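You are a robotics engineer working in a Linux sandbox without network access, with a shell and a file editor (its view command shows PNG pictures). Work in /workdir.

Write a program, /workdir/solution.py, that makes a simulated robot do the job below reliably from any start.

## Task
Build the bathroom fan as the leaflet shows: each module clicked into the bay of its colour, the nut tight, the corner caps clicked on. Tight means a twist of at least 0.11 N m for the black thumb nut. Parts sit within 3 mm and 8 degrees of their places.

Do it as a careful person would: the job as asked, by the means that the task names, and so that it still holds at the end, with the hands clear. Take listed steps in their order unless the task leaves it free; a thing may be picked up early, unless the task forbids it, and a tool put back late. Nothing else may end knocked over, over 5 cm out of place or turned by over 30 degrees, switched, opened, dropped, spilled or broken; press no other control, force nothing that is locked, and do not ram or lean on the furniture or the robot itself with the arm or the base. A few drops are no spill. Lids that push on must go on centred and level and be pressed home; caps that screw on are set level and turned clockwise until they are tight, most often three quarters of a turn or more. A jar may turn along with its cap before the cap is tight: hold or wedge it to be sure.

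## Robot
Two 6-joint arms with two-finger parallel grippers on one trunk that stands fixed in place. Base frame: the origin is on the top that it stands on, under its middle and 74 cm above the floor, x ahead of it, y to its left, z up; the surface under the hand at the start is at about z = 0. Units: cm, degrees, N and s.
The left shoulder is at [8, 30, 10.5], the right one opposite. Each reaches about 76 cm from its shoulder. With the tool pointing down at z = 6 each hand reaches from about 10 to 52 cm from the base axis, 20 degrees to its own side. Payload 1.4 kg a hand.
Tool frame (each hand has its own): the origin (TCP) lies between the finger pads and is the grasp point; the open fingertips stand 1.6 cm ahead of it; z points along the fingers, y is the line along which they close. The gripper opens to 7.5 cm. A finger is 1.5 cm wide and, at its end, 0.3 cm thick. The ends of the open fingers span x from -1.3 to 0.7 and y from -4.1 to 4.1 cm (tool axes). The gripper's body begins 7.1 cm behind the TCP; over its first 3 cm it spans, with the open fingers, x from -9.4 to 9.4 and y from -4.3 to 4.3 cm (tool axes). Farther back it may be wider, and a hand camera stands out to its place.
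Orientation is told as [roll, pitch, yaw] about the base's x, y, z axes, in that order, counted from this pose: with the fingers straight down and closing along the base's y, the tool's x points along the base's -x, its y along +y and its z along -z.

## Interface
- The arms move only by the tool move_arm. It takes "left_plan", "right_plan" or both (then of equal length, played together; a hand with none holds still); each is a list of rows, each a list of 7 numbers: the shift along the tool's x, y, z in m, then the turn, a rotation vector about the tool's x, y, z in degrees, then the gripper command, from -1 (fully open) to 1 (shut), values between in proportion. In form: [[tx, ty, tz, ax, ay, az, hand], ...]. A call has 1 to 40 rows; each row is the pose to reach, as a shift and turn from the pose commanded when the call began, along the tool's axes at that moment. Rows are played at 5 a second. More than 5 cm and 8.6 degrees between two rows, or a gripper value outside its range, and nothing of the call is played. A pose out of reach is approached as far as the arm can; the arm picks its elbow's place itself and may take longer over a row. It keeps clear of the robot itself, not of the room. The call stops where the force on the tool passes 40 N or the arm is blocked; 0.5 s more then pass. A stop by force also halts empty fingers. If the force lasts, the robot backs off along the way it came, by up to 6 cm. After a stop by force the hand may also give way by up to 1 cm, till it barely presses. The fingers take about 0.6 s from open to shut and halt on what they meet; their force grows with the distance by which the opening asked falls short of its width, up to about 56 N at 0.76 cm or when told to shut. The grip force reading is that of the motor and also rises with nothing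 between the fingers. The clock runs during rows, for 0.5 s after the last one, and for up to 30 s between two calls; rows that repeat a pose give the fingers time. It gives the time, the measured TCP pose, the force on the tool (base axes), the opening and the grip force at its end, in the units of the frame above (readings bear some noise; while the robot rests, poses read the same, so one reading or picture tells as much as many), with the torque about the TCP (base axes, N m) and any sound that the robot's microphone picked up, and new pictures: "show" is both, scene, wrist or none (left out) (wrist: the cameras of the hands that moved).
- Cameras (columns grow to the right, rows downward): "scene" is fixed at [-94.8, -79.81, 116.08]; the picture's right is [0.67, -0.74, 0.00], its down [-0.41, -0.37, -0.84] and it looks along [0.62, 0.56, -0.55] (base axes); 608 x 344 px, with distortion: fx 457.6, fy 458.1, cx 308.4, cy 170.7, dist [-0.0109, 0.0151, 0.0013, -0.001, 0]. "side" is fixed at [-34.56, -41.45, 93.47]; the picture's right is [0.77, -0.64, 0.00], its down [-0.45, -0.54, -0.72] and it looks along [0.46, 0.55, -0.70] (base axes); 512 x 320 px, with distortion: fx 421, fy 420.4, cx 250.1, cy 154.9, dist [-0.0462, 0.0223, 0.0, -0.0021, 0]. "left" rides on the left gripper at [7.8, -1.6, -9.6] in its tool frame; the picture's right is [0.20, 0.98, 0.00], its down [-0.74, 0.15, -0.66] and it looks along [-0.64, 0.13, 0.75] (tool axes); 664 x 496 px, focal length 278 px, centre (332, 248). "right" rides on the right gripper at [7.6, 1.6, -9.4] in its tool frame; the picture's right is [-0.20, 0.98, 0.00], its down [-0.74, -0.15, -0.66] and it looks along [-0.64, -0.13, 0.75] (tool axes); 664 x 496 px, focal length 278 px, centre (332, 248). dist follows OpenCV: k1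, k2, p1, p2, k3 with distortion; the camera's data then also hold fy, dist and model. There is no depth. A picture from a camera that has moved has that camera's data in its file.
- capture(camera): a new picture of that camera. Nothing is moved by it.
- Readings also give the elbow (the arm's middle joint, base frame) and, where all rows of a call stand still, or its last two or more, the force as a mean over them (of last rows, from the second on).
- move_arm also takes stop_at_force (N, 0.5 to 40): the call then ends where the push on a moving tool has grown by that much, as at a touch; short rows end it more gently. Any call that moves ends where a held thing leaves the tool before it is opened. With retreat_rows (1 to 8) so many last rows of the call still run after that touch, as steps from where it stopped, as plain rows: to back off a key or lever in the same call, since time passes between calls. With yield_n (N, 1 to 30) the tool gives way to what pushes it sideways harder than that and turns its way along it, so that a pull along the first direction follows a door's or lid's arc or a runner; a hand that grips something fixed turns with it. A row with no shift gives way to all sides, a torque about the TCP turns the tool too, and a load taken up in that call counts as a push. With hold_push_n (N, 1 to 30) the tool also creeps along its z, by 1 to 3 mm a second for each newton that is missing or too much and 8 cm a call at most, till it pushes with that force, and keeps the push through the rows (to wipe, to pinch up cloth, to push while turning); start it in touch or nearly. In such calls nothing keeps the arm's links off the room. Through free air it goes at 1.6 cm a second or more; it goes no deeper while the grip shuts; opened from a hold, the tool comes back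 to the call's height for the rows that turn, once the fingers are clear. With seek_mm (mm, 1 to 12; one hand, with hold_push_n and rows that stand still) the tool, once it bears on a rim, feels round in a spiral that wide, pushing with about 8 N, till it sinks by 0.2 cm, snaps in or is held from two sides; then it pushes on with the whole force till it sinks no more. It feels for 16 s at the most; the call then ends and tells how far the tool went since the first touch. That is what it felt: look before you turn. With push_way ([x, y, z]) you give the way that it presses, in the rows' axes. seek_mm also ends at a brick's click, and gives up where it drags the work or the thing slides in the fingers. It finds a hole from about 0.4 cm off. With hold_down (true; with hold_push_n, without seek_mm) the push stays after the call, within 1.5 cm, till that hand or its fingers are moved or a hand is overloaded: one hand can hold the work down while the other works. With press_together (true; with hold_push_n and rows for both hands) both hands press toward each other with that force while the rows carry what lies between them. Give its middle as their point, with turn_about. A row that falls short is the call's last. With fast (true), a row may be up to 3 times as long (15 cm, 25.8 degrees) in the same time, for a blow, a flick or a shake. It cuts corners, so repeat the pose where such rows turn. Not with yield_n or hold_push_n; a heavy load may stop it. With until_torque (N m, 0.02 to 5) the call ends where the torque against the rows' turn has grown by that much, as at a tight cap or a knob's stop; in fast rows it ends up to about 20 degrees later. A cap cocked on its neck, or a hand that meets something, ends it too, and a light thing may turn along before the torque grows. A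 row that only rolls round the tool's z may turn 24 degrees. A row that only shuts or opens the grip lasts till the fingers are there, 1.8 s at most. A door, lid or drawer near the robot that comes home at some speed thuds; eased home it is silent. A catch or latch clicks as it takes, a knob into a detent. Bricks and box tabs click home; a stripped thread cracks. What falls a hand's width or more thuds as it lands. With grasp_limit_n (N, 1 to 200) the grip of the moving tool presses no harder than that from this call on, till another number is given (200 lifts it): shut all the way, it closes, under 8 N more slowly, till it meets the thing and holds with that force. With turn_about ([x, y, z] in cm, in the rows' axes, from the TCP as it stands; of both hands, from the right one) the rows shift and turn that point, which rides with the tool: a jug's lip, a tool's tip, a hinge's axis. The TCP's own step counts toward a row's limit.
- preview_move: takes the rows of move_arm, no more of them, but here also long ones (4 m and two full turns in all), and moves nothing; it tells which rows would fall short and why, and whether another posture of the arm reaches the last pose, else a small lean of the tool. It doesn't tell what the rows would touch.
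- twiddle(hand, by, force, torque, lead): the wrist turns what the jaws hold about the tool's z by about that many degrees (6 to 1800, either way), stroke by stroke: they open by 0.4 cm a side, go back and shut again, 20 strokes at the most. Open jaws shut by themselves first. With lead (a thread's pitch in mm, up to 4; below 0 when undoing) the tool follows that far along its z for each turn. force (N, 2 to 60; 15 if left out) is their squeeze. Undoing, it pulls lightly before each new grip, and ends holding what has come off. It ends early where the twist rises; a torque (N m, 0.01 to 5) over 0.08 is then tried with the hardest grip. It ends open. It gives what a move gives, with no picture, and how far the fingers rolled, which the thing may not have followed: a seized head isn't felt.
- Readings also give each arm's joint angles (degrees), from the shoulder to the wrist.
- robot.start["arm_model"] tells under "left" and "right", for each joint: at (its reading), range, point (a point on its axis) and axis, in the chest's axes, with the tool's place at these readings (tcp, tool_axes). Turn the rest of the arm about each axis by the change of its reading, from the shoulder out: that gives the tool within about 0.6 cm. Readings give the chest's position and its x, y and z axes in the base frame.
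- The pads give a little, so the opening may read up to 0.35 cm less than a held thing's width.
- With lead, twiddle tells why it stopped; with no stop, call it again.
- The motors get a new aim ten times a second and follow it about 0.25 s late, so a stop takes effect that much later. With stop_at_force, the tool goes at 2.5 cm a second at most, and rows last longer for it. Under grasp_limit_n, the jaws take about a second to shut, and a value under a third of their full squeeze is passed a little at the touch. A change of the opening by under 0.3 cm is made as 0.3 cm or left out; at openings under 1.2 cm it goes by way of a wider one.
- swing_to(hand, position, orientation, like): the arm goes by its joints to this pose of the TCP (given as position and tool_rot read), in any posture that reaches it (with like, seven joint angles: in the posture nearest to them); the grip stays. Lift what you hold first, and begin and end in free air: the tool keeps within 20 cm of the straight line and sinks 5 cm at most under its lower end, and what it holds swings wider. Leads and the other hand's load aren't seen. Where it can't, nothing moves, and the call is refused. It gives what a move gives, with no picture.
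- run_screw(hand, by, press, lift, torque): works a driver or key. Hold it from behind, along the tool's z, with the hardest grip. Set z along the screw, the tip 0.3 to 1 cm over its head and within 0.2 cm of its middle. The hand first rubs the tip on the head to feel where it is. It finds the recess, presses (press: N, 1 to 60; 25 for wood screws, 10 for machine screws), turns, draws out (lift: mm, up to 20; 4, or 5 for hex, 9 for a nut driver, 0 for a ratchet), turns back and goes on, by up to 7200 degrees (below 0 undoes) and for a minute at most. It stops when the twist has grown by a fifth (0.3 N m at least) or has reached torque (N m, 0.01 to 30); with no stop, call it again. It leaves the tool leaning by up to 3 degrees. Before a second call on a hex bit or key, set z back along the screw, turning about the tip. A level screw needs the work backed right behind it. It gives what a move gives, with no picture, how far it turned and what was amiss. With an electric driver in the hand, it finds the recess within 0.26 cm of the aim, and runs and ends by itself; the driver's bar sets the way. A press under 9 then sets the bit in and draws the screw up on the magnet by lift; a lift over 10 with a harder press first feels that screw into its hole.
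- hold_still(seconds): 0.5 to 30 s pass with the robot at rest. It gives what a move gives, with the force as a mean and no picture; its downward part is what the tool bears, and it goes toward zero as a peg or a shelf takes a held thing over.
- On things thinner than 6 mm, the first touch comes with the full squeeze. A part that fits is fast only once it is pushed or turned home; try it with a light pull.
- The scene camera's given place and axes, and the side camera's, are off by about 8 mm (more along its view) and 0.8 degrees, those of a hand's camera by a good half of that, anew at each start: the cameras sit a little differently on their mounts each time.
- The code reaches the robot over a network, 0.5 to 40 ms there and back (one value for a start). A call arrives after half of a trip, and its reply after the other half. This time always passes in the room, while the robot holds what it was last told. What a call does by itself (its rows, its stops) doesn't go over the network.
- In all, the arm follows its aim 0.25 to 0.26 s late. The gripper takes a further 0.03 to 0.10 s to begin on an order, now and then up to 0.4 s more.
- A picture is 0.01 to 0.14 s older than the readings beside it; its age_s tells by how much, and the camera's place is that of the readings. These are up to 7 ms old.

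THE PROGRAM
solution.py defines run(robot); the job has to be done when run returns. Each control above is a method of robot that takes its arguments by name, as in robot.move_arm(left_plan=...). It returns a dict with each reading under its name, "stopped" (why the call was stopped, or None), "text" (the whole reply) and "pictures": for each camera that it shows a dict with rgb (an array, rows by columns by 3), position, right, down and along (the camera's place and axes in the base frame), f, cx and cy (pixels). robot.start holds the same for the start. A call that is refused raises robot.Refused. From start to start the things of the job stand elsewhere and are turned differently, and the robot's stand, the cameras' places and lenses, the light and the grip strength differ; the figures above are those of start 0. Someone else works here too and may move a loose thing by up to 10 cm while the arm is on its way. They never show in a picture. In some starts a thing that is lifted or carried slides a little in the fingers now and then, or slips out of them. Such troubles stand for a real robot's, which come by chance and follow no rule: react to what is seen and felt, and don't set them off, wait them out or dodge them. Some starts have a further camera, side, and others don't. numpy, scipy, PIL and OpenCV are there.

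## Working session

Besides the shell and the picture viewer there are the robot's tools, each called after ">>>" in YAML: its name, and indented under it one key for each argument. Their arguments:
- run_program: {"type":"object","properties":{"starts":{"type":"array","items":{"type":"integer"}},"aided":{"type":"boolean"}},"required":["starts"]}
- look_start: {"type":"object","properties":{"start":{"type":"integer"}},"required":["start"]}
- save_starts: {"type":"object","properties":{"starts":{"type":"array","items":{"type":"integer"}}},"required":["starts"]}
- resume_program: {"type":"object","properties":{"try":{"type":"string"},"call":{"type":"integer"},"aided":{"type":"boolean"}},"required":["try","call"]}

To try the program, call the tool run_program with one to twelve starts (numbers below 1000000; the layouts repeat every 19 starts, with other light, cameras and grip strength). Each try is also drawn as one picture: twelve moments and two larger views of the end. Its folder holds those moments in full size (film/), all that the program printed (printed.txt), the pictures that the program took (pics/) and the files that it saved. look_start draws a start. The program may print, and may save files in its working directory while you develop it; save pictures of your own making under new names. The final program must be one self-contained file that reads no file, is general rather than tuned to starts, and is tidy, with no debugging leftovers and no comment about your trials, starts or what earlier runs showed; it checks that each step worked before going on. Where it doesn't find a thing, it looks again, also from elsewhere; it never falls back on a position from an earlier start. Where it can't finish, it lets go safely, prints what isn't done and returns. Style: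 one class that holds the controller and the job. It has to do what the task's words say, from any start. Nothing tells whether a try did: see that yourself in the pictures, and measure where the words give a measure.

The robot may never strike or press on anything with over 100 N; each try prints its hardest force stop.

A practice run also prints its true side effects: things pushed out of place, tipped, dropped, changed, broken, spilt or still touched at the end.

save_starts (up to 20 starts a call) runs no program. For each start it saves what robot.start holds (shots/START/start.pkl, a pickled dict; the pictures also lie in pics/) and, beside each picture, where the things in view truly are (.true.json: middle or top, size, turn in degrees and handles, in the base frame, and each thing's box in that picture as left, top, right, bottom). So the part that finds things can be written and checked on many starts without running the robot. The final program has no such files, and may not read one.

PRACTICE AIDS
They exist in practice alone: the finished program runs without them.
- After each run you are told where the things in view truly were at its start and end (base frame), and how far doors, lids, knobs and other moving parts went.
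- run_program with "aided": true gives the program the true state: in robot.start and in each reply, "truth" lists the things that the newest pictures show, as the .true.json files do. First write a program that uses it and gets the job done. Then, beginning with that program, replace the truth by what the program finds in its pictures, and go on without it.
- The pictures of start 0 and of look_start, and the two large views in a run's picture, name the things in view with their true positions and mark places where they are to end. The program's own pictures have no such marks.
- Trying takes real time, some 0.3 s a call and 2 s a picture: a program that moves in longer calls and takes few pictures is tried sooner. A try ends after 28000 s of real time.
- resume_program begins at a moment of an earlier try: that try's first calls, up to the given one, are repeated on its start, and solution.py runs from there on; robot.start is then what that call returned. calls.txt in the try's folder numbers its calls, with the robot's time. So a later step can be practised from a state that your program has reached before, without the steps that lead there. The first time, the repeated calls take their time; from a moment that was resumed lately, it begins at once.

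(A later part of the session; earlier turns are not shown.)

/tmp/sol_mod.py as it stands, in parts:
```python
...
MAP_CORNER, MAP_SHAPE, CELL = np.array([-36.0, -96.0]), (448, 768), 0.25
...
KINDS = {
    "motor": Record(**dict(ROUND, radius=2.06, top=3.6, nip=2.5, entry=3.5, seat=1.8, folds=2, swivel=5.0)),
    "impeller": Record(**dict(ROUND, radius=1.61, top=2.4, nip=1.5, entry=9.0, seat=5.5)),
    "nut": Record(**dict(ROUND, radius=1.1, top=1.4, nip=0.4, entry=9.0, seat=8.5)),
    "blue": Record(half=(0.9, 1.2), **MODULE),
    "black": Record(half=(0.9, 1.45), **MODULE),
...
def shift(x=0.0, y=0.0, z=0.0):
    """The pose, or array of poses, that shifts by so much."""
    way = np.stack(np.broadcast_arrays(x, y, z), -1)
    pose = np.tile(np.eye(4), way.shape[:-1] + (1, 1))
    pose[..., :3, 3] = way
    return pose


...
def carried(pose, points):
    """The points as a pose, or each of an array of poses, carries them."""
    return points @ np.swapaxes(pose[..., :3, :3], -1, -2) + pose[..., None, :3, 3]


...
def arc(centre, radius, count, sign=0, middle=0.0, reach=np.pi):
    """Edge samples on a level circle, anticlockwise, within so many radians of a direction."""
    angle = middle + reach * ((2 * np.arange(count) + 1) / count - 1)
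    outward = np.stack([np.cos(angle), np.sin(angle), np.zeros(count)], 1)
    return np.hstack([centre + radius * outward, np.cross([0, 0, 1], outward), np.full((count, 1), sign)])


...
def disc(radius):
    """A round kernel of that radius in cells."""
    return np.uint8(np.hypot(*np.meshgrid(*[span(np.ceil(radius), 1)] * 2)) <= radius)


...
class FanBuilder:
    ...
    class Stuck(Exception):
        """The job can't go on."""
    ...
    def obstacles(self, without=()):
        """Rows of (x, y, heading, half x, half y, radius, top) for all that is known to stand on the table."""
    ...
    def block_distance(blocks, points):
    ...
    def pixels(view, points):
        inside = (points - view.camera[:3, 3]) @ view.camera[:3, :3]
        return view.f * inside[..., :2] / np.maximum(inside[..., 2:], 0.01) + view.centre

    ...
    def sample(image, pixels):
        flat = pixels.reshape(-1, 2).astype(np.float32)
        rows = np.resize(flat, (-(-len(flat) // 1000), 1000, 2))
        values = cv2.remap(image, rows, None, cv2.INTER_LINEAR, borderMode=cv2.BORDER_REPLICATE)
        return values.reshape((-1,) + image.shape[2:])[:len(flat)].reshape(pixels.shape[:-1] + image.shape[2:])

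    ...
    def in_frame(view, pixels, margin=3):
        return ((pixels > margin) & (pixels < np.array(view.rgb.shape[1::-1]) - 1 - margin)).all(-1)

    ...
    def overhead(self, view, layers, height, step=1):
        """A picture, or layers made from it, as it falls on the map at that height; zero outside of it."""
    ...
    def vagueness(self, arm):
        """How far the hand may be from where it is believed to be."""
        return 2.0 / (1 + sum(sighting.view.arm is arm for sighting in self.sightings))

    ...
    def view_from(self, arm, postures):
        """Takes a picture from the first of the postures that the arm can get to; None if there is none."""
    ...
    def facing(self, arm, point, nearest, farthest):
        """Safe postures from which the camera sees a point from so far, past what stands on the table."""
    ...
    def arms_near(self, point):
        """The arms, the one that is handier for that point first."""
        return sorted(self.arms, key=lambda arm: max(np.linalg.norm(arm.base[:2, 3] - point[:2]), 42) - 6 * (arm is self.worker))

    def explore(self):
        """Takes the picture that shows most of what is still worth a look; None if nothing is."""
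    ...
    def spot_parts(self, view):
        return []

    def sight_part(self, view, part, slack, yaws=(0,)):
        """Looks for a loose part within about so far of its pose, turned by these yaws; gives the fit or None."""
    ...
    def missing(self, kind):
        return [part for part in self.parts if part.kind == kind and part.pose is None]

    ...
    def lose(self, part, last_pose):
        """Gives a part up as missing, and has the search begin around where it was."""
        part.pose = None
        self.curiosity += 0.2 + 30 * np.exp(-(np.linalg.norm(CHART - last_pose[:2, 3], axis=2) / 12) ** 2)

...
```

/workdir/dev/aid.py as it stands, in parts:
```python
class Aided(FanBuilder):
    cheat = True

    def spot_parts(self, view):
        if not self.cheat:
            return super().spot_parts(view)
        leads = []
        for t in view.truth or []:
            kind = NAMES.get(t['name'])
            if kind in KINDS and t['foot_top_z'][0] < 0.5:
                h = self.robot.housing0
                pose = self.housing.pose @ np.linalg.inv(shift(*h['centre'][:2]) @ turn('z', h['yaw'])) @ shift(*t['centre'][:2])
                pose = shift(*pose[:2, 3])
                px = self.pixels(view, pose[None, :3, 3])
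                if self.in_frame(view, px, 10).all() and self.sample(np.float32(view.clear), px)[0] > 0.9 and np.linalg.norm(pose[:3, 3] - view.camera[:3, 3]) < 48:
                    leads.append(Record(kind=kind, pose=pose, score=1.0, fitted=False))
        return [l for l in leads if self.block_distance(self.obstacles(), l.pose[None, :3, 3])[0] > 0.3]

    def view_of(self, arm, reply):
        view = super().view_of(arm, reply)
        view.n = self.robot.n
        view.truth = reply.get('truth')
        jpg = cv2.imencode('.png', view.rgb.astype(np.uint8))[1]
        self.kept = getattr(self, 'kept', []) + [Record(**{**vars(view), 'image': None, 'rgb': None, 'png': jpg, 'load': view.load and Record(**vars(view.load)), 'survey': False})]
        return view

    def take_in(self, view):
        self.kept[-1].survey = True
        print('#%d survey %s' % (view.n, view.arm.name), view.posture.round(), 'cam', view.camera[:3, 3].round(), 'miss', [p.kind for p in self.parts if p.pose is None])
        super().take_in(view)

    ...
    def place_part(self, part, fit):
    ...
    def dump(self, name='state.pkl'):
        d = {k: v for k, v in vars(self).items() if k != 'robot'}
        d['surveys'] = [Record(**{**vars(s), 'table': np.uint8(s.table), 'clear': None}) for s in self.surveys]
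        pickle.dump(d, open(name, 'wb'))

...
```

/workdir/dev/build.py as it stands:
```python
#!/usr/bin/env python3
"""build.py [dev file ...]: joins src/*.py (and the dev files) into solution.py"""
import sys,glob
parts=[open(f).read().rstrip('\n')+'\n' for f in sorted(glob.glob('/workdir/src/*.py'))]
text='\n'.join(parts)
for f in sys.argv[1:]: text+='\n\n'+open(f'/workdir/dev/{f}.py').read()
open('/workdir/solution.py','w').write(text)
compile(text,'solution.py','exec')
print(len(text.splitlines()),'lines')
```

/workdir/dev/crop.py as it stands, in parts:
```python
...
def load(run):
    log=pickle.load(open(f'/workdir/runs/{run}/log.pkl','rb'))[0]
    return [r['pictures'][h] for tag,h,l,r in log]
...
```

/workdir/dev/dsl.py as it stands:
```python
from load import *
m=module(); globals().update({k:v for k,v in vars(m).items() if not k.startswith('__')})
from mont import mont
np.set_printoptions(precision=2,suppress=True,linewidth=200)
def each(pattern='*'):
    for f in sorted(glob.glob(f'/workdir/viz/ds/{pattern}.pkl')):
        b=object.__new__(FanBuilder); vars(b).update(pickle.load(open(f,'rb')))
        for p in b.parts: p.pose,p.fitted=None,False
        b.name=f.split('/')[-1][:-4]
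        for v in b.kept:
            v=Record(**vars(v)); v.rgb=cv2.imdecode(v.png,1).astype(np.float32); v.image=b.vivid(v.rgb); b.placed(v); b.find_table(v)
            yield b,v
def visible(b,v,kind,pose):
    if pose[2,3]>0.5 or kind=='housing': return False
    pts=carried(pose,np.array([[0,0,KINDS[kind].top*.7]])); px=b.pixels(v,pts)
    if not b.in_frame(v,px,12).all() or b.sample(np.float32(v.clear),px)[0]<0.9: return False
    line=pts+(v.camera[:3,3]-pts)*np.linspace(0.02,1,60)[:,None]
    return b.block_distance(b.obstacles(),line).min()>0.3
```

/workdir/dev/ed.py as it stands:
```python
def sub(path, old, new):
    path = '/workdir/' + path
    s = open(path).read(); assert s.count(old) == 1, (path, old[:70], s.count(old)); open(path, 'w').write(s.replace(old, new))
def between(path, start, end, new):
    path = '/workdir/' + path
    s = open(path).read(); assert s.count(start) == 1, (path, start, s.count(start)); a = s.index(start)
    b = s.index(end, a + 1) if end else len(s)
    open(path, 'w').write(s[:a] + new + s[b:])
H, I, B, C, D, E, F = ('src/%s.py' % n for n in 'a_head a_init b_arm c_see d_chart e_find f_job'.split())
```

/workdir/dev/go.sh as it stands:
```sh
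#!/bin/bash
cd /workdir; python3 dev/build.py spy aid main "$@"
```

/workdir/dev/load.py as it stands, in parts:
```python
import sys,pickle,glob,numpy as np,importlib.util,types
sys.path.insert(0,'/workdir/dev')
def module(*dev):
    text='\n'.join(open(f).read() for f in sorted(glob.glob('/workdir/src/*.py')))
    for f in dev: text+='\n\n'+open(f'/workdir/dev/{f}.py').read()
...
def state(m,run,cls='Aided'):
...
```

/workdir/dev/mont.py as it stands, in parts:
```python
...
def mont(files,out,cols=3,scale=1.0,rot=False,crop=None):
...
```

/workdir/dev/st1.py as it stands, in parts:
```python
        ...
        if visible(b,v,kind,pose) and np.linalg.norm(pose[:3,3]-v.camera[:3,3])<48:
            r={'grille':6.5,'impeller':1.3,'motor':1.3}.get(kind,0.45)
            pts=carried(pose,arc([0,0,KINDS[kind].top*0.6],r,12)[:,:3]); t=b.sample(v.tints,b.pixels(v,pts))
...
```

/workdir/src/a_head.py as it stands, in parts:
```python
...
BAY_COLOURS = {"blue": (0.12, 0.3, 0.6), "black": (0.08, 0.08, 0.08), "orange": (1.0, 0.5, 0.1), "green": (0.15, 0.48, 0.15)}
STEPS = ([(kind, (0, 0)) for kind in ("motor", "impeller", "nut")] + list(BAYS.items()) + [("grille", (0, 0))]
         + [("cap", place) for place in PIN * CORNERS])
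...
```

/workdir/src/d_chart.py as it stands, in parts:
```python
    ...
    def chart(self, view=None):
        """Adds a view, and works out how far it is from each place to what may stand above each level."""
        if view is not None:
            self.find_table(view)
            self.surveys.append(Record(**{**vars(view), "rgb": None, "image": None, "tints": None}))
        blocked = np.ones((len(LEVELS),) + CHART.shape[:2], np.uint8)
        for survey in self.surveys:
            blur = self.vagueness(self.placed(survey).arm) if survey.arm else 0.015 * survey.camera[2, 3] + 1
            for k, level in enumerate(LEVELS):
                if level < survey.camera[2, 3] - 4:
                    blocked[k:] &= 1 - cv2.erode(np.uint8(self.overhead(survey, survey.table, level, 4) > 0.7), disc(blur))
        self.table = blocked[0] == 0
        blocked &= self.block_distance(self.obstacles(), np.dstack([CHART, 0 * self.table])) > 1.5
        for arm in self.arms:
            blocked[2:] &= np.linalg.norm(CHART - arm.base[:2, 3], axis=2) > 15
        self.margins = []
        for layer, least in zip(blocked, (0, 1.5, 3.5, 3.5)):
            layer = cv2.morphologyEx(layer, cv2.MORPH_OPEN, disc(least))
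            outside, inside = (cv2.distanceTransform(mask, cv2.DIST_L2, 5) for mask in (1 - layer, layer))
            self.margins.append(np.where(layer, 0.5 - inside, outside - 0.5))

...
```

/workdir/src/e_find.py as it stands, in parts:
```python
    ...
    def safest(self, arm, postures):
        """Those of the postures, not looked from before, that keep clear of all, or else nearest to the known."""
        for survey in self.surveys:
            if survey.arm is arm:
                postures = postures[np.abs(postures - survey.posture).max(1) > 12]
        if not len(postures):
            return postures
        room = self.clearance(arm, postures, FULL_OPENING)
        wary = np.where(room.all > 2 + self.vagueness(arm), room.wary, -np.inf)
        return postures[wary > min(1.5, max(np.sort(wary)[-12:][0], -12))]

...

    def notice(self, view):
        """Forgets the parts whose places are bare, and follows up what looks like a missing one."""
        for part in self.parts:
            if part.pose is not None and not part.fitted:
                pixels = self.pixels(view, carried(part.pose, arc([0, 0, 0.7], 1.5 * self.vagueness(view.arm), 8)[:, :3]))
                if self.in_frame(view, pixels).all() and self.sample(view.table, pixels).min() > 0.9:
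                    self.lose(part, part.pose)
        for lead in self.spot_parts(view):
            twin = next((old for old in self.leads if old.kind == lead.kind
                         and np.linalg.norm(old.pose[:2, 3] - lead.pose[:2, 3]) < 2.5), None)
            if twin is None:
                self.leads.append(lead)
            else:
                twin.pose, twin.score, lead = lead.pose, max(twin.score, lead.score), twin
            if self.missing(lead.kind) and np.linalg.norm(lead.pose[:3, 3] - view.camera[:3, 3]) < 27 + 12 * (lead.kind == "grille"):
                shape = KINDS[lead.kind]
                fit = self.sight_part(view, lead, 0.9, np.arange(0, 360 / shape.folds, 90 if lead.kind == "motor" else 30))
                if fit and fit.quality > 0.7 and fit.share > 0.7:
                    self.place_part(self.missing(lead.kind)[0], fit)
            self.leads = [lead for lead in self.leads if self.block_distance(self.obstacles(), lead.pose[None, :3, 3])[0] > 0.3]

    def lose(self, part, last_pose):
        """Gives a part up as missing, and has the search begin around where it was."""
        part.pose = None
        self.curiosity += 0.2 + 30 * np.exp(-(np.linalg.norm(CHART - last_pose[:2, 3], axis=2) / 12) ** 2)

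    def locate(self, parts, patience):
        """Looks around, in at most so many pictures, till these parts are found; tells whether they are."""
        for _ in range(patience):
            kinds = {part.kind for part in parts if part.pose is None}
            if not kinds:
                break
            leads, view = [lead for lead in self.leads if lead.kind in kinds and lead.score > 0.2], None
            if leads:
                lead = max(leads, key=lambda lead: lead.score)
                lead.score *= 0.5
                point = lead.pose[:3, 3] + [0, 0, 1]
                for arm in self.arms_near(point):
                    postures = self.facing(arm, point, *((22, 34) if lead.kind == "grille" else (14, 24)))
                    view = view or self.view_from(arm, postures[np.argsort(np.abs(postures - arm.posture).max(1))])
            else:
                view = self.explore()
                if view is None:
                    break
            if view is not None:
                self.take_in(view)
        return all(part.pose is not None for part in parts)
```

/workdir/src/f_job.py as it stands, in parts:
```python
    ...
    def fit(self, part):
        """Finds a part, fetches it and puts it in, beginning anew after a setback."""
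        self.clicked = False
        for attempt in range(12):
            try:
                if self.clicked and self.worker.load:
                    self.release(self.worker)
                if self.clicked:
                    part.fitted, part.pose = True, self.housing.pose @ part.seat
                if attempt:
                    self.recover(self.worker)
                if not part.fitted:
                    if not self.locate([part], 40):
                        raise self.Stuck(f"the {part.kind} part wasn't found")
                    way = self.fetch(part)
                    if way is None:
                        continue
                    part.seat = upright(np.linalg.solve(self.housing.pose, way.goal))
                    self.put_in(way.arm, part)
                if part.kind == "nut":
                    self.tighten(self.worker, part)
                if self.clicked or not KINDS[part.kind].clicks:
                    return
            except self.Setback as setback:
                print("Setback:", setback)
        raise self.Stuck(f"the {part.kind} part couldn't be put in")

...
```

View /workdir/viz/m.png

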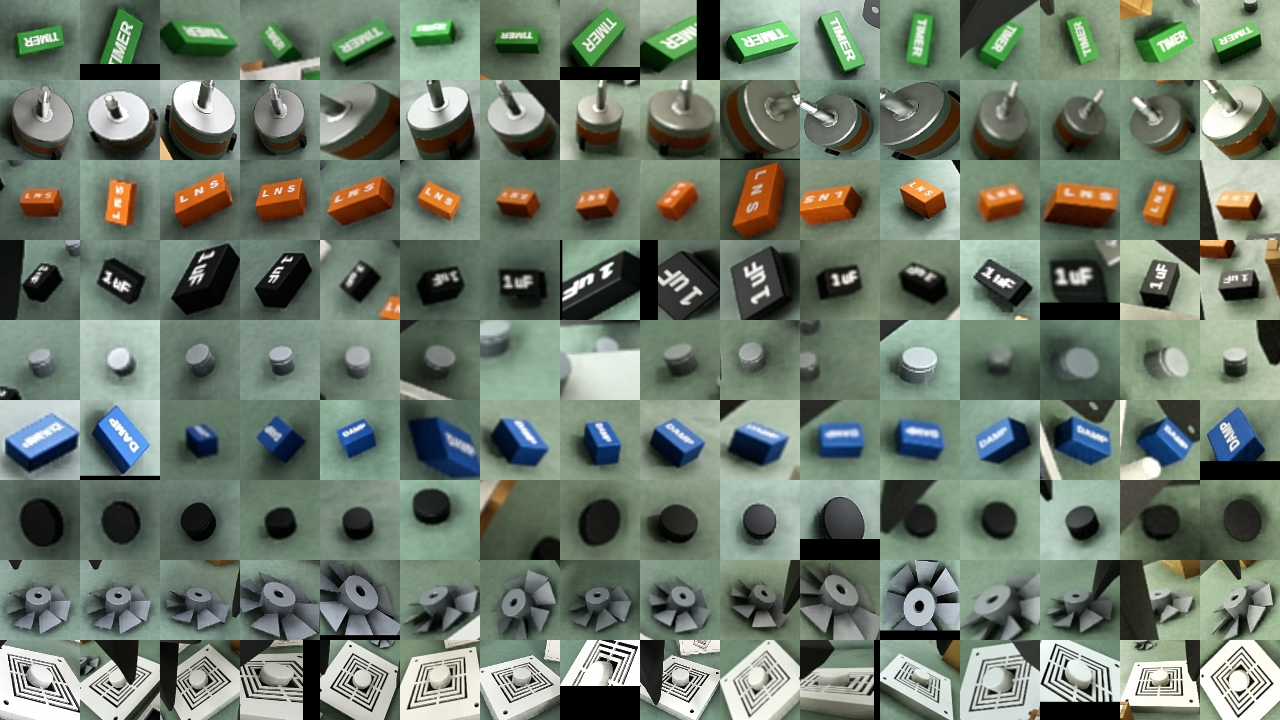

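```bash
cd /workdir/dev; python3 - <<'E'
from ed import *
sub(E,'''    def spot_parts(self, view):
        return []
''','''    def spot_parts(self, view):
        """Leads to loose parts: patches of a part's colours and size that have bare table around them."""
        if view.table_tint is None:
            return []
        bright, green, warm = np.moveaxis(view.tints - view.table_tint, 2, 0)
        neutral = (green < -0.06) & (np.abs(warm) < 0.12)
        colours = {"blue": warm < -0.25, "orange": warm > 0.35, "green": green > 0.25, "black": bright < -0.9,
                   "grey": neutral & (bright > -1.2), "white": neutral & (bright > 0)}
        leads, eye = [], view.camera[:3, 3]
        for kind, (names, core, rim) in LOOKS.items():
            step, height = 1 + (core > 1), 0.55 * KINDS[kind].top
            alike = np.any([colours[name] for name in names.split()], 0)
            layers = self.overhead(view, np.float32(np.dstack([view.clear, alike & view.clear, view.table])), height, step)
            inner, middle, outer = (cv2.filter2D(layers, -1, np.float32(disc(radius / CELL / step))) / (np.pi / (CELL * step) ** 2)
                                    for radius in (core, rim, rim + 1))
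            inner, ring = inner / np.maximum(inner[..., :1], 0.7 * core ** 2), (outer - middle) / np.maximum((outer - middle)[..., :1], rim)
            score = inner[..., 1] - ring[..., 1] - np.maximum(0.4 - ring[..., 2], 0)
            for cell in np.argwhere((score > 0.3) & (score == cv2.dilate(score, disc(rim / CELL / step)))):
                point = np.r_[MAP_CORNER + cell * CELL * step, height]
                sight_line = point + (eye - point) * np.linspace(0, 0.9, 40)[:, None]
                if np.linalg.norm(eye - point) < min(55, 2.6 * eye[2]) and self.block_distance(self.obstacles(), sight_line).min() > 0:
                    leads.append(Record(kind=kind, pose=shift(*point[:2]), score=score[tuple(cell)], fitted=False))
        return sorted(leads, key=lambda lead: -lead.score)
''')
sub(H,'''STEPS = (''','''# A loose part's colours, the radius within which they prevail, and the radius beyond which the table does.
LOOKS = {"motor": ("grey orange", 1.9, 4.0), "impeller": ("grey", 3.6, 5.0), "grille": ("white", 7.5, 11.5),
         "nut": ("black", 0.9, 1.9), "cap": ("grey", 0.6, 1.5), "black": ("black", 1.0, 2.4),
         "blue": ("blue", 1.0, 2.2), "orange": ("orange", 1.0, 2.5), "green": ("green", 1.0, 2.9)}
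STEPS = (''')
E
cat > st2.py <<'E'
from dsl import *
import collections,time
R=collections.defaultdict(list); F=collections.defaultdict(list); miss=[]; fp=[]; t0=0;nv=0
def cr(b,v,pose,kind,txt):
    c=b.pixels(v,pose[None,:3,3]+[0,0,1])[0]; h=(KINDS[kind].radius+max(KINDS[kind].half)+3+6*(kind=='grille')+2*(kind=='impeller'))*v.f/np.linalg.norm(pose[:3,3]-v.camera[:3,3]); k=50/h
    im=cv2.warpAffine(v.rgb[...,::-1].astype(np.uint8),np.array([[-k,0,50+k*c[0]],[0,-k,50+k*c[1]]]),(100,100)); cv2.putText(im,txt,(1,10),0,0.35,(0,0,255),1); return im
for b,v in each(*sys.argv[1:2]):
    t=time.time(); leads=b.spot_parts(v); t0+=time.time()-t; nv+=1
    for kind,pose in v.things:
        if visible(b,v,kind,pose) and np.linalg.norm(pose[:3,3]-v.camera[:3,3])<min(44,2.4*v.camera[2,3]):
            d=[(np.linalg.norm(l.pose[:2,3]-pose[:2,3]),l.score) for l in leads if l.kind==kind]
            d=min(d,default=(9,0)); R[kind].append(d if d[0]<2.5 else (np.nan,0))
            if d[0]>=2.5: miss.append(cr(b,v,pose,kind,kind))
    for l in leads:
        near=[(np.linalg.norm(l.pose[:2,3]-p[:2,3])-(7 if k=='grille' else 3 if k=='impeller' else 0),k) for k,p in v.things if k!='housing' and p[2,3]<.5]
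        d,k=min(near,default=(9,''))
        if d>2.5: F[l.kind].append(('-',l.score)); fp.append(cr(b,v,l.pose,l.kind,'%s %.1f'%(l.kind,l.score)))
        elif k!=l.kind: F[l.kind].append((k,l.score))
for k,r in R.items():
    r=np.array(r); print('%9s n%3d found %.2f'%(k,len(r),np.isfinite(r[:,0]).mean()),'err',np.nanpercentile(r[:,0],[50,95]),'score',np.percentile(r[:,1],[10,50]),'false',dict(collections.Counter(a for a,_ in F[k])))
print('%.2fs a view'%(t0/nv),nv,len(miss),len(fp))
blank=[np.zeros((100,100,3),np.uint8)]
miss=miss[:39]; mont(miss+blank*(-len(miss)%13)+fp[::1+len(fp)//52],'/workdir/viz/m.png',13)
E
python3 st2.py
```

```text
    green n 34 found 0.97 err [1.42 1.92] score [0.56 0.72] false {'-': 71, 'orange': 4, 'motor': 1}
    motor n 17 found 0.94 err [1.13 2.17] score [0.48 0.82] false {'-': 662, 'grille': 113, 'orange': 50, 'cap': 34, 'impeller': 27, 'black': 3, 'nut': 1}
   orange n 35 found 1.00 err [0.68 1.33] score [0.84 0.94] false {'-': 40, 'motor': 21, 'cap': 1}
    black n 37 found 0.97 err [1.12 1.51] score [0.68 0.88] false {'-': 316, 'green': 32, 'nut': 75, 'orange': 43, 'motor': 25, 'blue': 43, 'cap': 116, 'impeller': 28, 'grille': 8}
      cap n152 found 0.96 err [0.3  1.53] score [0.72 1.  ] false {'-': 1822, 'grille': 119, 'black': 51, 'motor': 12, 'nut': 24, 'orange': 3, 'green': 16, 'blue': 32, 'impeller': 120}
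      nut n 30 found 1.00 err [0.38 1.16] score [0.75 1.  ] false {'-': 362, 'green': 33, 'orange': 45, 'black': 56, 'motor': 29, 'cap': 148, 'blue': 56, 'impeller': 49, 'grille': 12}
     blue n 32 found 0.97 err [0.58 0.91] score [0.78 0.9 ] false {'-': 56}
 impeller n 13 found 1.00 err [0.86 1.19] score [0.7  0.83] false {'-': 381, 'grille': 114, 'motor': 19, 'cap': 3, 'blue': 1, 'nut': 1, 'green': 2}
   grille n 20 found 1.00 err [0.99 2.44] score [0.68 0.72] false {'-': 190, 'blue': 1}
0.71s a view 136 10 3900
```

View /workdir/viz/m.png

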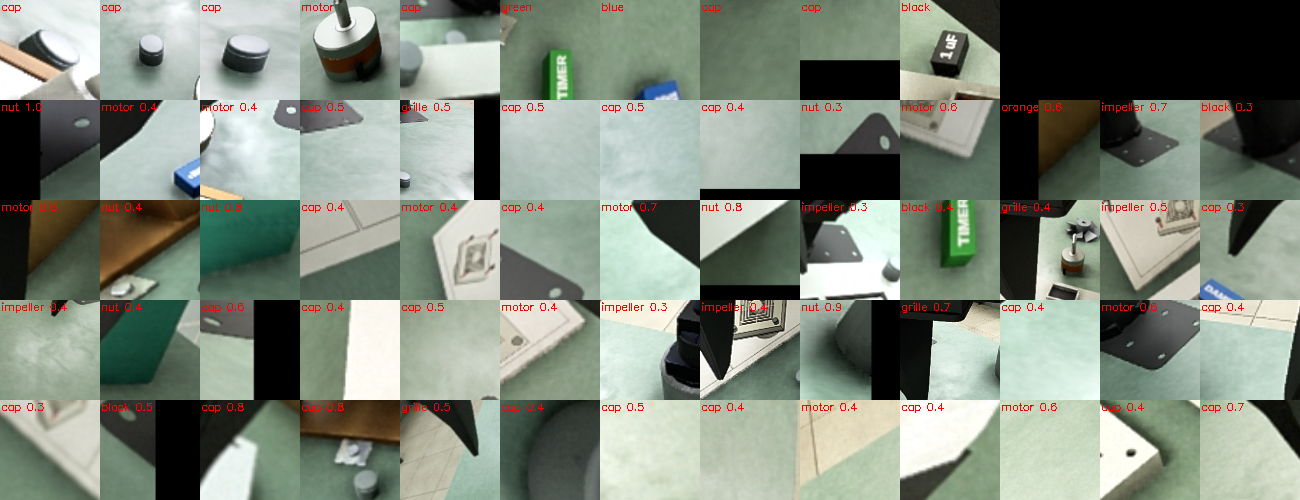

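```bash
cd /workdir/dev; python3 - <<'E'
from ed import *
between(E,'''        neutral = (green < -0.06)''','''                point = np.r_[MAP_CORNER + cell''','''        neutral = (green < -0.06) & (np.abs(warm) < 0.12) & (bright > -1.2)
        colours = {"blue": warm < -0.25, "orange": warm > 0.35, "green": green > 0.3, "grey": neutral, "white": neutral & (bright > 0),
                   "black": (bright < -0.7) & (green < 0) & (np.abs(warm) < 0.15)}
        leads, eye, off_table = [], view.camera[:3, 3], view.clear & (view.table == 0)
        for kind, (names, core, rim) in LOOKS.items():
            step, height = 1 + (core > 1.5), 0.55 * KINDS[kind].top
            alike = [colours[name] & off_table for name in names.split()]
            layers = self.overhead(view, np.float32(np.dstack([view.clear, np.any(alike, 0), alike[0], view.table])), height, step)
            inner, middle, outer = (cv2.filter2D(layers, -1, np.float32(disc(radius / CELL / step))) * (CELL * step) ** 2 / np.pi
                                    for radius in (core, rim, rim + 1))
            inner, ring = inner / np.maximum(inner[..., :1], 0.8 * core ** 2), (outer - middle) / np.maximum((outer - middle)[..., :1], 1.4 * rim)
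            score = inner[..., 1] * np.minimum(middle[..., 2] / (0.3 * core ** 2), 1) - ring[..., 1] - np.maximum(0.6 - ring[..., 3], 0)
            score = cv2.GaussianBlur(score, (0, 0), 0.3 * core / CELL / step)
            for cell in np.argwhere((score > 0.3) & (score == cv2.dilate(score, disc(rim / CELL / step)))):
''')
between(H,'''# A loose part's colours''','''STEPS = (''','''# A loose part's colours, the telling one first, the radius within which they prevail, and that of its shadow.
LOOKS = {"motor": ("orange grey black", 2.0, 4.0), "impeller": ("grey", 3.6, 5.0), "grille": ("white", 7.5, 11.5),
         "nut": ("black", 1.0, 2.0), "cap": ("grey", 0.7, 1.6), "black": ("black grey", 1.2, 2.6),
         "blue": ("blue grey", 1.2, 2.4), "orange": ("orange grey", 1.2, 2.6), "green": ("green grey", 1.3, 3.0)}
''')
E
python3 st2.py
```

```text
    green n 34 found 0.91 err [0.6  1.42] score [0.37 0.57] false {'-': 22}
    motor n 17 found 0.82 err [0.86 1.16] score [0.   0.53] false {'orange': 44, '-': 14, 'black': 1, 'cap': 2}
   orange n 35 found 0.97 err [0.4  0.95] score [0.73 0.84] false {'motor': 20, '-': 31, 'cap': 3}
    black n 37 found 1.00 err [0.25 0.82] score [0.67 0.8 ] false {'-': 97, 'motor': 8, 'nut': 37, 'cap': 74, 'impeller': 25}
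      cap n152 found 0.95 err [0.42 1.17] score [0.79 0.93] false {'-': 651, 'grille': 15, 'black': 51, 'motor': 6, 'nut': 14, 'impeller': 85, 'blue': 18, 'green': 7, 'orange': 3}
      nut n 30 found 0.97 err [0.22 0.76] score [0.6  0.85] false {'-': 87, 'black': 47, 'cap': 32}
     blue n 32 found 0.97 err [0.26 0.9 ] score [0.62 0.8 ] false {'-': 14}
 impeller n 13 found 1.00 err [0.47 1.13] score [0.59 0.63] false {'-': 91, 'grille': 27, 'motor': 10, 'black': 1}
   grille n 20 found 0.85 err [1.24 2.32] score [0.   0.48] false {'-': 21, 'cap': 1}
1.22s a view 136 19 1028
```

View /workdir/viz/m.png

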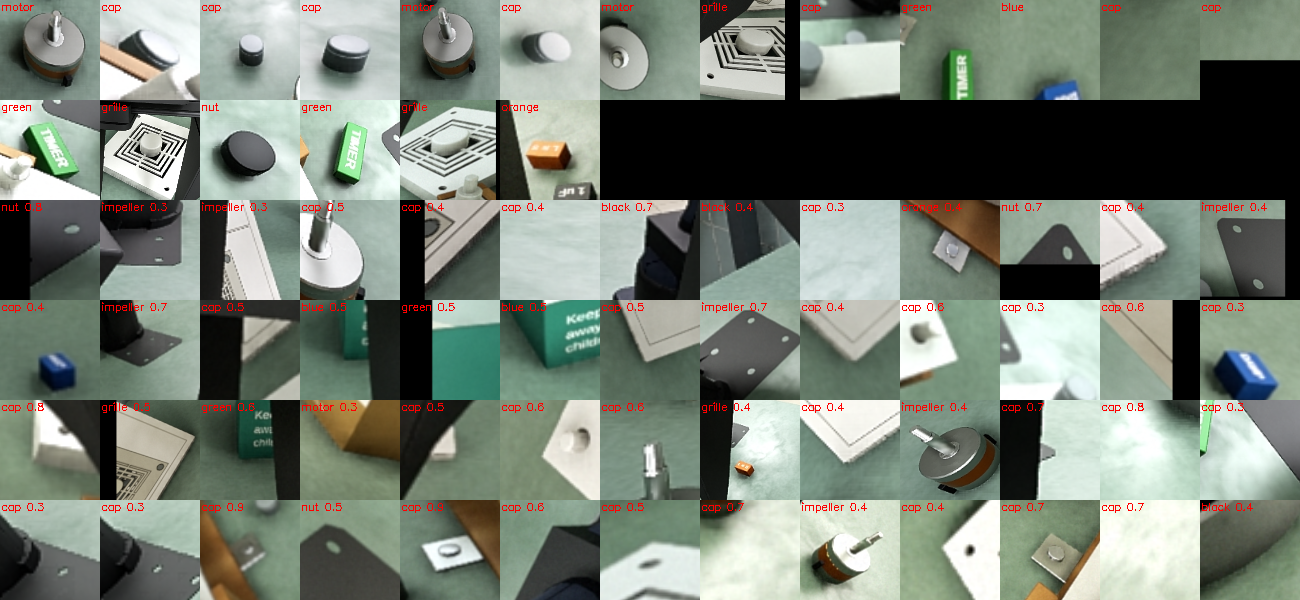

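```bash
cd /workdir/dev; python3 - <<'E'
from ed import *
sub(E,"def spot_parts(self, view):","def spot_parts(self, view, kinds):")
sub(E,'''        for kind, (names, core, rim) in LOOKS.items():
            step,''','''        for kind in kinds:
            names, core, rim = LOOKS[kind]
            step,''')
sub(E,'''            score = inner[..., 1] * np.minimum(middle[..., 2] / (0.3 * core ** 2), 1) - ring[..., 1] - np.maximum(0.6 - ring[..., 3], 0)
''','''            score = inner[..., 1] * np.minimum(middle[..., 2] / 0.3, 1) - ring[..., 1] - np.maximum(0.6 - ring[..., 3], 0) * (core < 5)
''')
sub(E,'''neutral = (green < -0.06) & (np.abs(warm) < 0.12) & (bright > -1.2)''','''neutral = (green < -0.05) & (np.abs(warm) < 0.12) & (bright > -1.2)''')
sub(E,'''"orange": warm > 0.35, "green": green > 0.3,''','''"orange": warm > 0.25, "green": green > 0.2,''')
sub(E,'''"black": (bright < -0.7) & (green < 0)''','''"black": (bright < -0.55) & (green < 0)''')
sub(H,'''"motor": ("orange grey black", 2.0, 4.0)''','''"motor": ("grey orange black", 2.0, 4.0)''')
sub(H,'''"grille": ("white", 7.5, 11.5)''','''"grille": ("white black", 7.5, 11.5)''')
sub(E,'''self.block_distance(self.obstacles(), sight_line).min() > 0:''','''self.block_distance(self.obstacles(), sight_line).min() > 0:''')
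E
cat > st3.py <<'E'
from dsl import *
import time
rows=[]; t0=time.time()
for b,v in each(*sys.argv[1:2]):
    def cr(pose,kind):
        c=b.pixels(v,pose[None,:3,3]+[0,0,1])[0]; h=(KINDS[kind].radius+max(KINDS[kind].half)+3+6*(kind=='grille')+2*(kind=='impeller'))*v.f/np.linalg.norm(pose[:3,3]-v.camera[:3,3]); k=50/h
        return cv2.warpAffine(v.rgb[...,::-1].astype(np.uint8),np.array([[-k,0,50+k*c[0]],[0,-k,50+k*c[1]]]),(100,100))
    hit=set()
    for l in b.spot_parts(v,KINDS):
        if b.block_distance(b.obstacles(),l.pose[None,:3,3])[0]<0.3: continue
        shape=KINDS[l.kind]
        fit=b.sight_part(v,l,0.9,np.arange(0,360/shape.folds,90 if l.kind=='motor' else 30))
        pose=fit.pose if fit else l.pose
        d,k,i=min([(np.linalg.norm(pose[:2,3]-p[:2,3])-(7 if k=='grille' and l.kind!=k else 3 if k=='impeller' and l.kind!=k else 0)-(k==l.kind),k,i) for i,(k,p) in enumerate(v.things) if k!='housing' and p[2,3]<.5],default=(9,'',0))
        k=k if d<2 else '-'
        if k==l.kind: hit.add(i)
        rows.append(Record(run=b.name,n=v.n,kind=l.kind,true=k,score=l.score,dist=np.linalg.norm(l.pose[:3,3]-v.camera[:3,3]),q=fit.quality if fit else 0,share=fit.share if fit else 0,count=fit.count if fit else 0,im=cr(pose,l.kind)))
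    for i,(k,p) in enumerate(v.things):
        if i not in hit and visible(b,v,k,p) and np.linalg.norm(p[:3,3]-v.camera[:3,3])<min(44,2.4*v.camera[2,3]):
            rows.append(Record(run=b.name,n=v.n,kind=k,true=k,score=0,dist=np.linalg.norm(p[:3,3]-v.camera[:3,3]),q=0,share=0,count=0,im=cr(p,k)))
pickle.dump(rows,open('/tmp/rows_%s.pkl'%sys.argv[2],'wb')); print(time.time()-t0)
E
cat > st4.py <<'E'
from dsl import *
import collections
rows=[r for f in glob.glob('/tmp/rows_*.pkl') for r in pickle.load(open(f,'rb'))]
bad=[]
for k in KINDS:
    T=[r for r in rows if r.kind==k==r.true]; F=[r for r in rows if r.kind==k!=r.true]
    near=[r for r in T if r.dist<27+12*(k=='grille')]
    ok=lambda r:r.q>0.7 and r.share>0.7
    print('%8s true %d lead %.2f fit %.2f nearok %d/%d score'%(k,len(T),np.mean([r.score>0 for r in T]),np.mean([r.q>0 for r in T]),sum(map(ok,near)),len(near)),np.percentile([r.score for r in T if r.score],[10,50]),'| false',len(F),'>0.6:',sum(r.score>.6 for r in F),'fit',dict(collections.Counter(r.true for r in F if r.q>0)),'ok',dict(collections.Counter(r.true for r in F if ok(r) and r.dist<27+12*(k=='grille'))))
    bad+=[r for r in F if ok(r)]
for r in bad: cv2.putText(r.im,'%s %.2f %d'%(r.kind[:3],r.q,r.dist),(1,10),0,0.38,(0,0,255),1)
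if bad: mont([r.im for r in bad[:52]],'/workdir/viz/m.png',13)
E
(OMP_NUM_THREADS=1 python3 st3.py '032_start[129]' a &  OMP_NUM_THREADS=1 python3 st3.py '032_start[345]' b; wait); python3 st4.py
```

```text
241.81197142601013
318.72636890411377
   motor true 22 lead 1.00 fit 1.00 nearok 8/10 score [0.58 0.77] | false 397 >0.6: 90 fit {'-': 3} ok {}
impeller true 19 lead 1.00 fit 0.95 nearok 7/7 score [0.48 0.62] | false 101 >0.6: 3 fit {'-': 2} ok {}
     nut true 41 lead 0.98 fit 0.95 nearok 8/13 score [0.61 0.85] | false 183 >0.6: 33 fit {'-': 10, 'black': 9, 'cap': 3} ok {}
    blue true 42 lead 0.98 fit 0.98 nearok 8/9 score [0.61 0.79] | false 14 >0.6: 2 fit {'-': 9} ok {}
   black true 56 lead 1.00 fit 1.00 nearok 8/12 score [0.58 0.8 ] | false 299 >0.6: 126 fit {'-': 34, 'nut': 13, 'impeller': 11, 'cap': 7, 'grille': 2} ok {}
  orange true 51 lead 0.98 fit 0.98 nearok 10/11 score [0.62 0.86] | false 39 >0.6: 8 fit {'-': 9, 'motor': 7, 'cap': 1} ok {}
   green true 42 lead 0.98 fit 0.98 nearok 11/14 score [0.45 0.64] | false 36 >0.6: 5 fit {'-': 15, 'orange': 7, 'motor': 2} ok {'orange': 3}
  grille true 33 lead 1.00 fit 1.00 nearok 11/20 score [0.42 0.59] | false 119 >0.6: 11 fit {'-': 1} ok {}
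     cap true 212 lead 0.98 fit 0.94 nearok 50/61 score [0.62 0.94] | false 747 >0.6: 189 fit {'-': 58, 'black': 22, 'blue': 6, 'nut': 2, 'impeller': 19, 'orange': 5, 'grille': 1} ok {'-': 1, 'blue': 1}
```

View /workdir/viz/m.png

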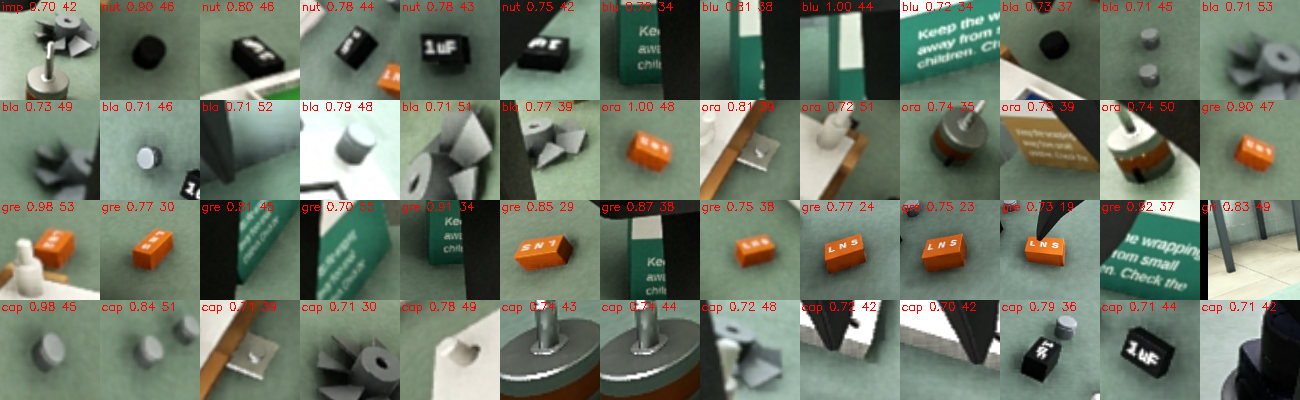

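```bash
cd /workdir/dev; python3 - <<'E'
from ed import *
between(E,'''        neutral = (green < -0.05)''','''        leads, eye, off_table''','''        plain = (green < -0.05) & (np.abs(warm) < 0.12)
        colours = {"blue": (warm < -0.25) & (green < 0.1), "green": (green > 0.2) & (np.abs(warm) < 0.15), "orange": warm > 0.25,
                   "black": plain & (bright < -0.55), "grey": plain & (bright > -1.2), "white": plain & (bright > 0)}
''')
sub(E,"score=score[tuple(cell)], fitted=False))","score=score[tuple(cell)], visits=0, fitted=False))")
between(E,'''    def notice(self, view):''','''    def lose(self''','''    def is_bare(self, view, pose):
        """Whether a view shows nothing but table around a place."""
        around = np.vstack([arc([0, 0, 0.7], radius, 10)[:, :3] for radius in (0.4, 0.8, 1 + self.vagueness(view.arm))])
        pixels = self.pixels(view, carried(pose, around))
        return self.in_frame(view, pixels).all() and self.sample(view.table, pixels).min() > 0.9

    def is_taken(self, pose):
        """Whether something known stands at a place."""
        return self.block_distance(self.obstacles(), pose[None, :3, 3])[0] < 0.3

    def notice(self, view):
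        """Forgets the parts whose places are bare, and follows up what looks like a missing one."""
        for part in self.parts:
            if part.pose is not None and not part.fitted and self.is_bare(view, part.pose):
                self.lose(part, part.pose)
        for lead in self.spot_parts(view, [kind for kind in KINDS if self.missing(kind)]):
            if not self.missing(lead.kind) or self.is_taken(lead.pose):
                continue
            fit = self.sight_part(view, lead, 0.9, np.arange(0, 360 / KINDS[lead.kind].folds, 90 if lead.kind == "motor" else 30))
            if fit is None:
                continue
            near = np.linalg.norm(fit.pose[:3, 3] - view.camera[:3, 3]) < 27 + 12 * (lead.kind == "grille")
            if near and fit.quality > 0.75 and (fit.share > 0.7 or fit.count > 100):
                self.place_part(self.missing(lead.kind)[0], fit)
                continue
            lead.pose, lead.score = shift(*fit.pose[:2, 3]), lead.score * fit.quality
            twins = [old for old in self.leads if old.kind == lead.kind and np.linalg.norm(old.pose - lead.pose) < 2]
            lead.visits = max((old.visits for old in twins), default=0)
            self.leads = [old for old in self.leads if not any(old is twin for twin in twins)] + [lead]
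        self.leads = [lead for lead in self.leads if not self.is_taken(lead.pose) and not self.is_bare(view, lead.pose)]

''')
between(E,'''    def locate(self''',None,'''    def follow_lead(self, kinds, least):
        """Takes a close picture of the best lead to one of these kinds that scores so much; None if there is none."""
        for lead in sorted(self.leads, key=lambda lead: -lead.score / 2 ** lead.visits):
            if lead.kind in kinds and lead.score / 2 ** lead.visits > least:
                lead.visits += 1
                point = lead.pose[:3, 3] + [0, 0, 1]
                for arm in self.arms_near(point):
                    postures = self.facing(arm, point, *((22, 34) if lead.kind == "grille" else (14, 24)))
                    view = self.view_from(arm, postures[np.argsort(np.abs(postures - arm.posture).max(1))])
                    if view:
                        return view
        return None

    def locate(self, parts, patience):
        """Looks around, in at most so many pictures, till these parts are found; tells whether they are."""
        for count in range(patience):
            kinds = {part.kind for part in parts if part.pose is None}
            view = kinds and (self.follow_lead(kinds, 0.15 if count % 3 == 2 else 0.35) or self.explore() or self.follow_lead(kinds, 0.04))
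            if not view:
                break
            self.take_in(view)
        return all(part.pose is not None for part in parts)

    def insist_on(self, part):
        """Finds a part; if it isn't found at once, doubts all that was found before and searches the whole table anew."""
        if self.locate([part], 30):
            return
        self.curiosity, self.leads = self.curiosity + 1, []
        for survey in self.surveys:
            survey.spent = False
        for other in self.parts:
            if other.pose is not None and not other.fitted and other.kind not in ("motor", "impeller", "grille"):
                self.lose(other, other.pose)
        if not self.locate([part], 50):
            raise self.Stuck(f"the {part.kind} part wasn't found")
''')
sub(F,'''                    if not self.locate([part], 40):
                        raise self.Stuck(f"the {part.kind} part wasn't found")
''','''                    self.insist_on(part)
''')
sub(E,"if survey.arm is arm:","if survey.arm is arm and survey.spent:")
sub(D,'''"tints": None}))''','''"tints": None, "spent": True}))''')
between('dev/aid.py','''    cheat = True''','''    def view_of(''','')
E
./go.sh job; grep -n "curiosity" ../src/*.py | cut -c1-170
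```

```text
1982 lines
../src/a_init.py:11:        self.curiosity = np.max([np.linalg.norm(CHART - arm.base[:2, 3], axis=2) < 62 for arm in self.arms], 0) * 1.0
../src/e_find.py:63:        worth = self.curiosity * np.where(self.table, 0.1, np.exp(-from_table / 8))
../src/e_find.py:87:        self.curiosity[near & free.reshape(near.shape)] *= 0.3
../src/e_find.py:88:        self.curiosity[near & (self.overhead(view, view.table, 0, 4) > 0.7)] *= 0.2
../src/e_find.py:232:        self.curiosity += 0.2 + 30 * np.exp(-(np.linalg.norm(CHART - last_pose[:2, 3], axis=2) / 12) ** 2)
../src/e_find.py:261:        self.curiosity, self.leads = self.curiosity + 1, []
```

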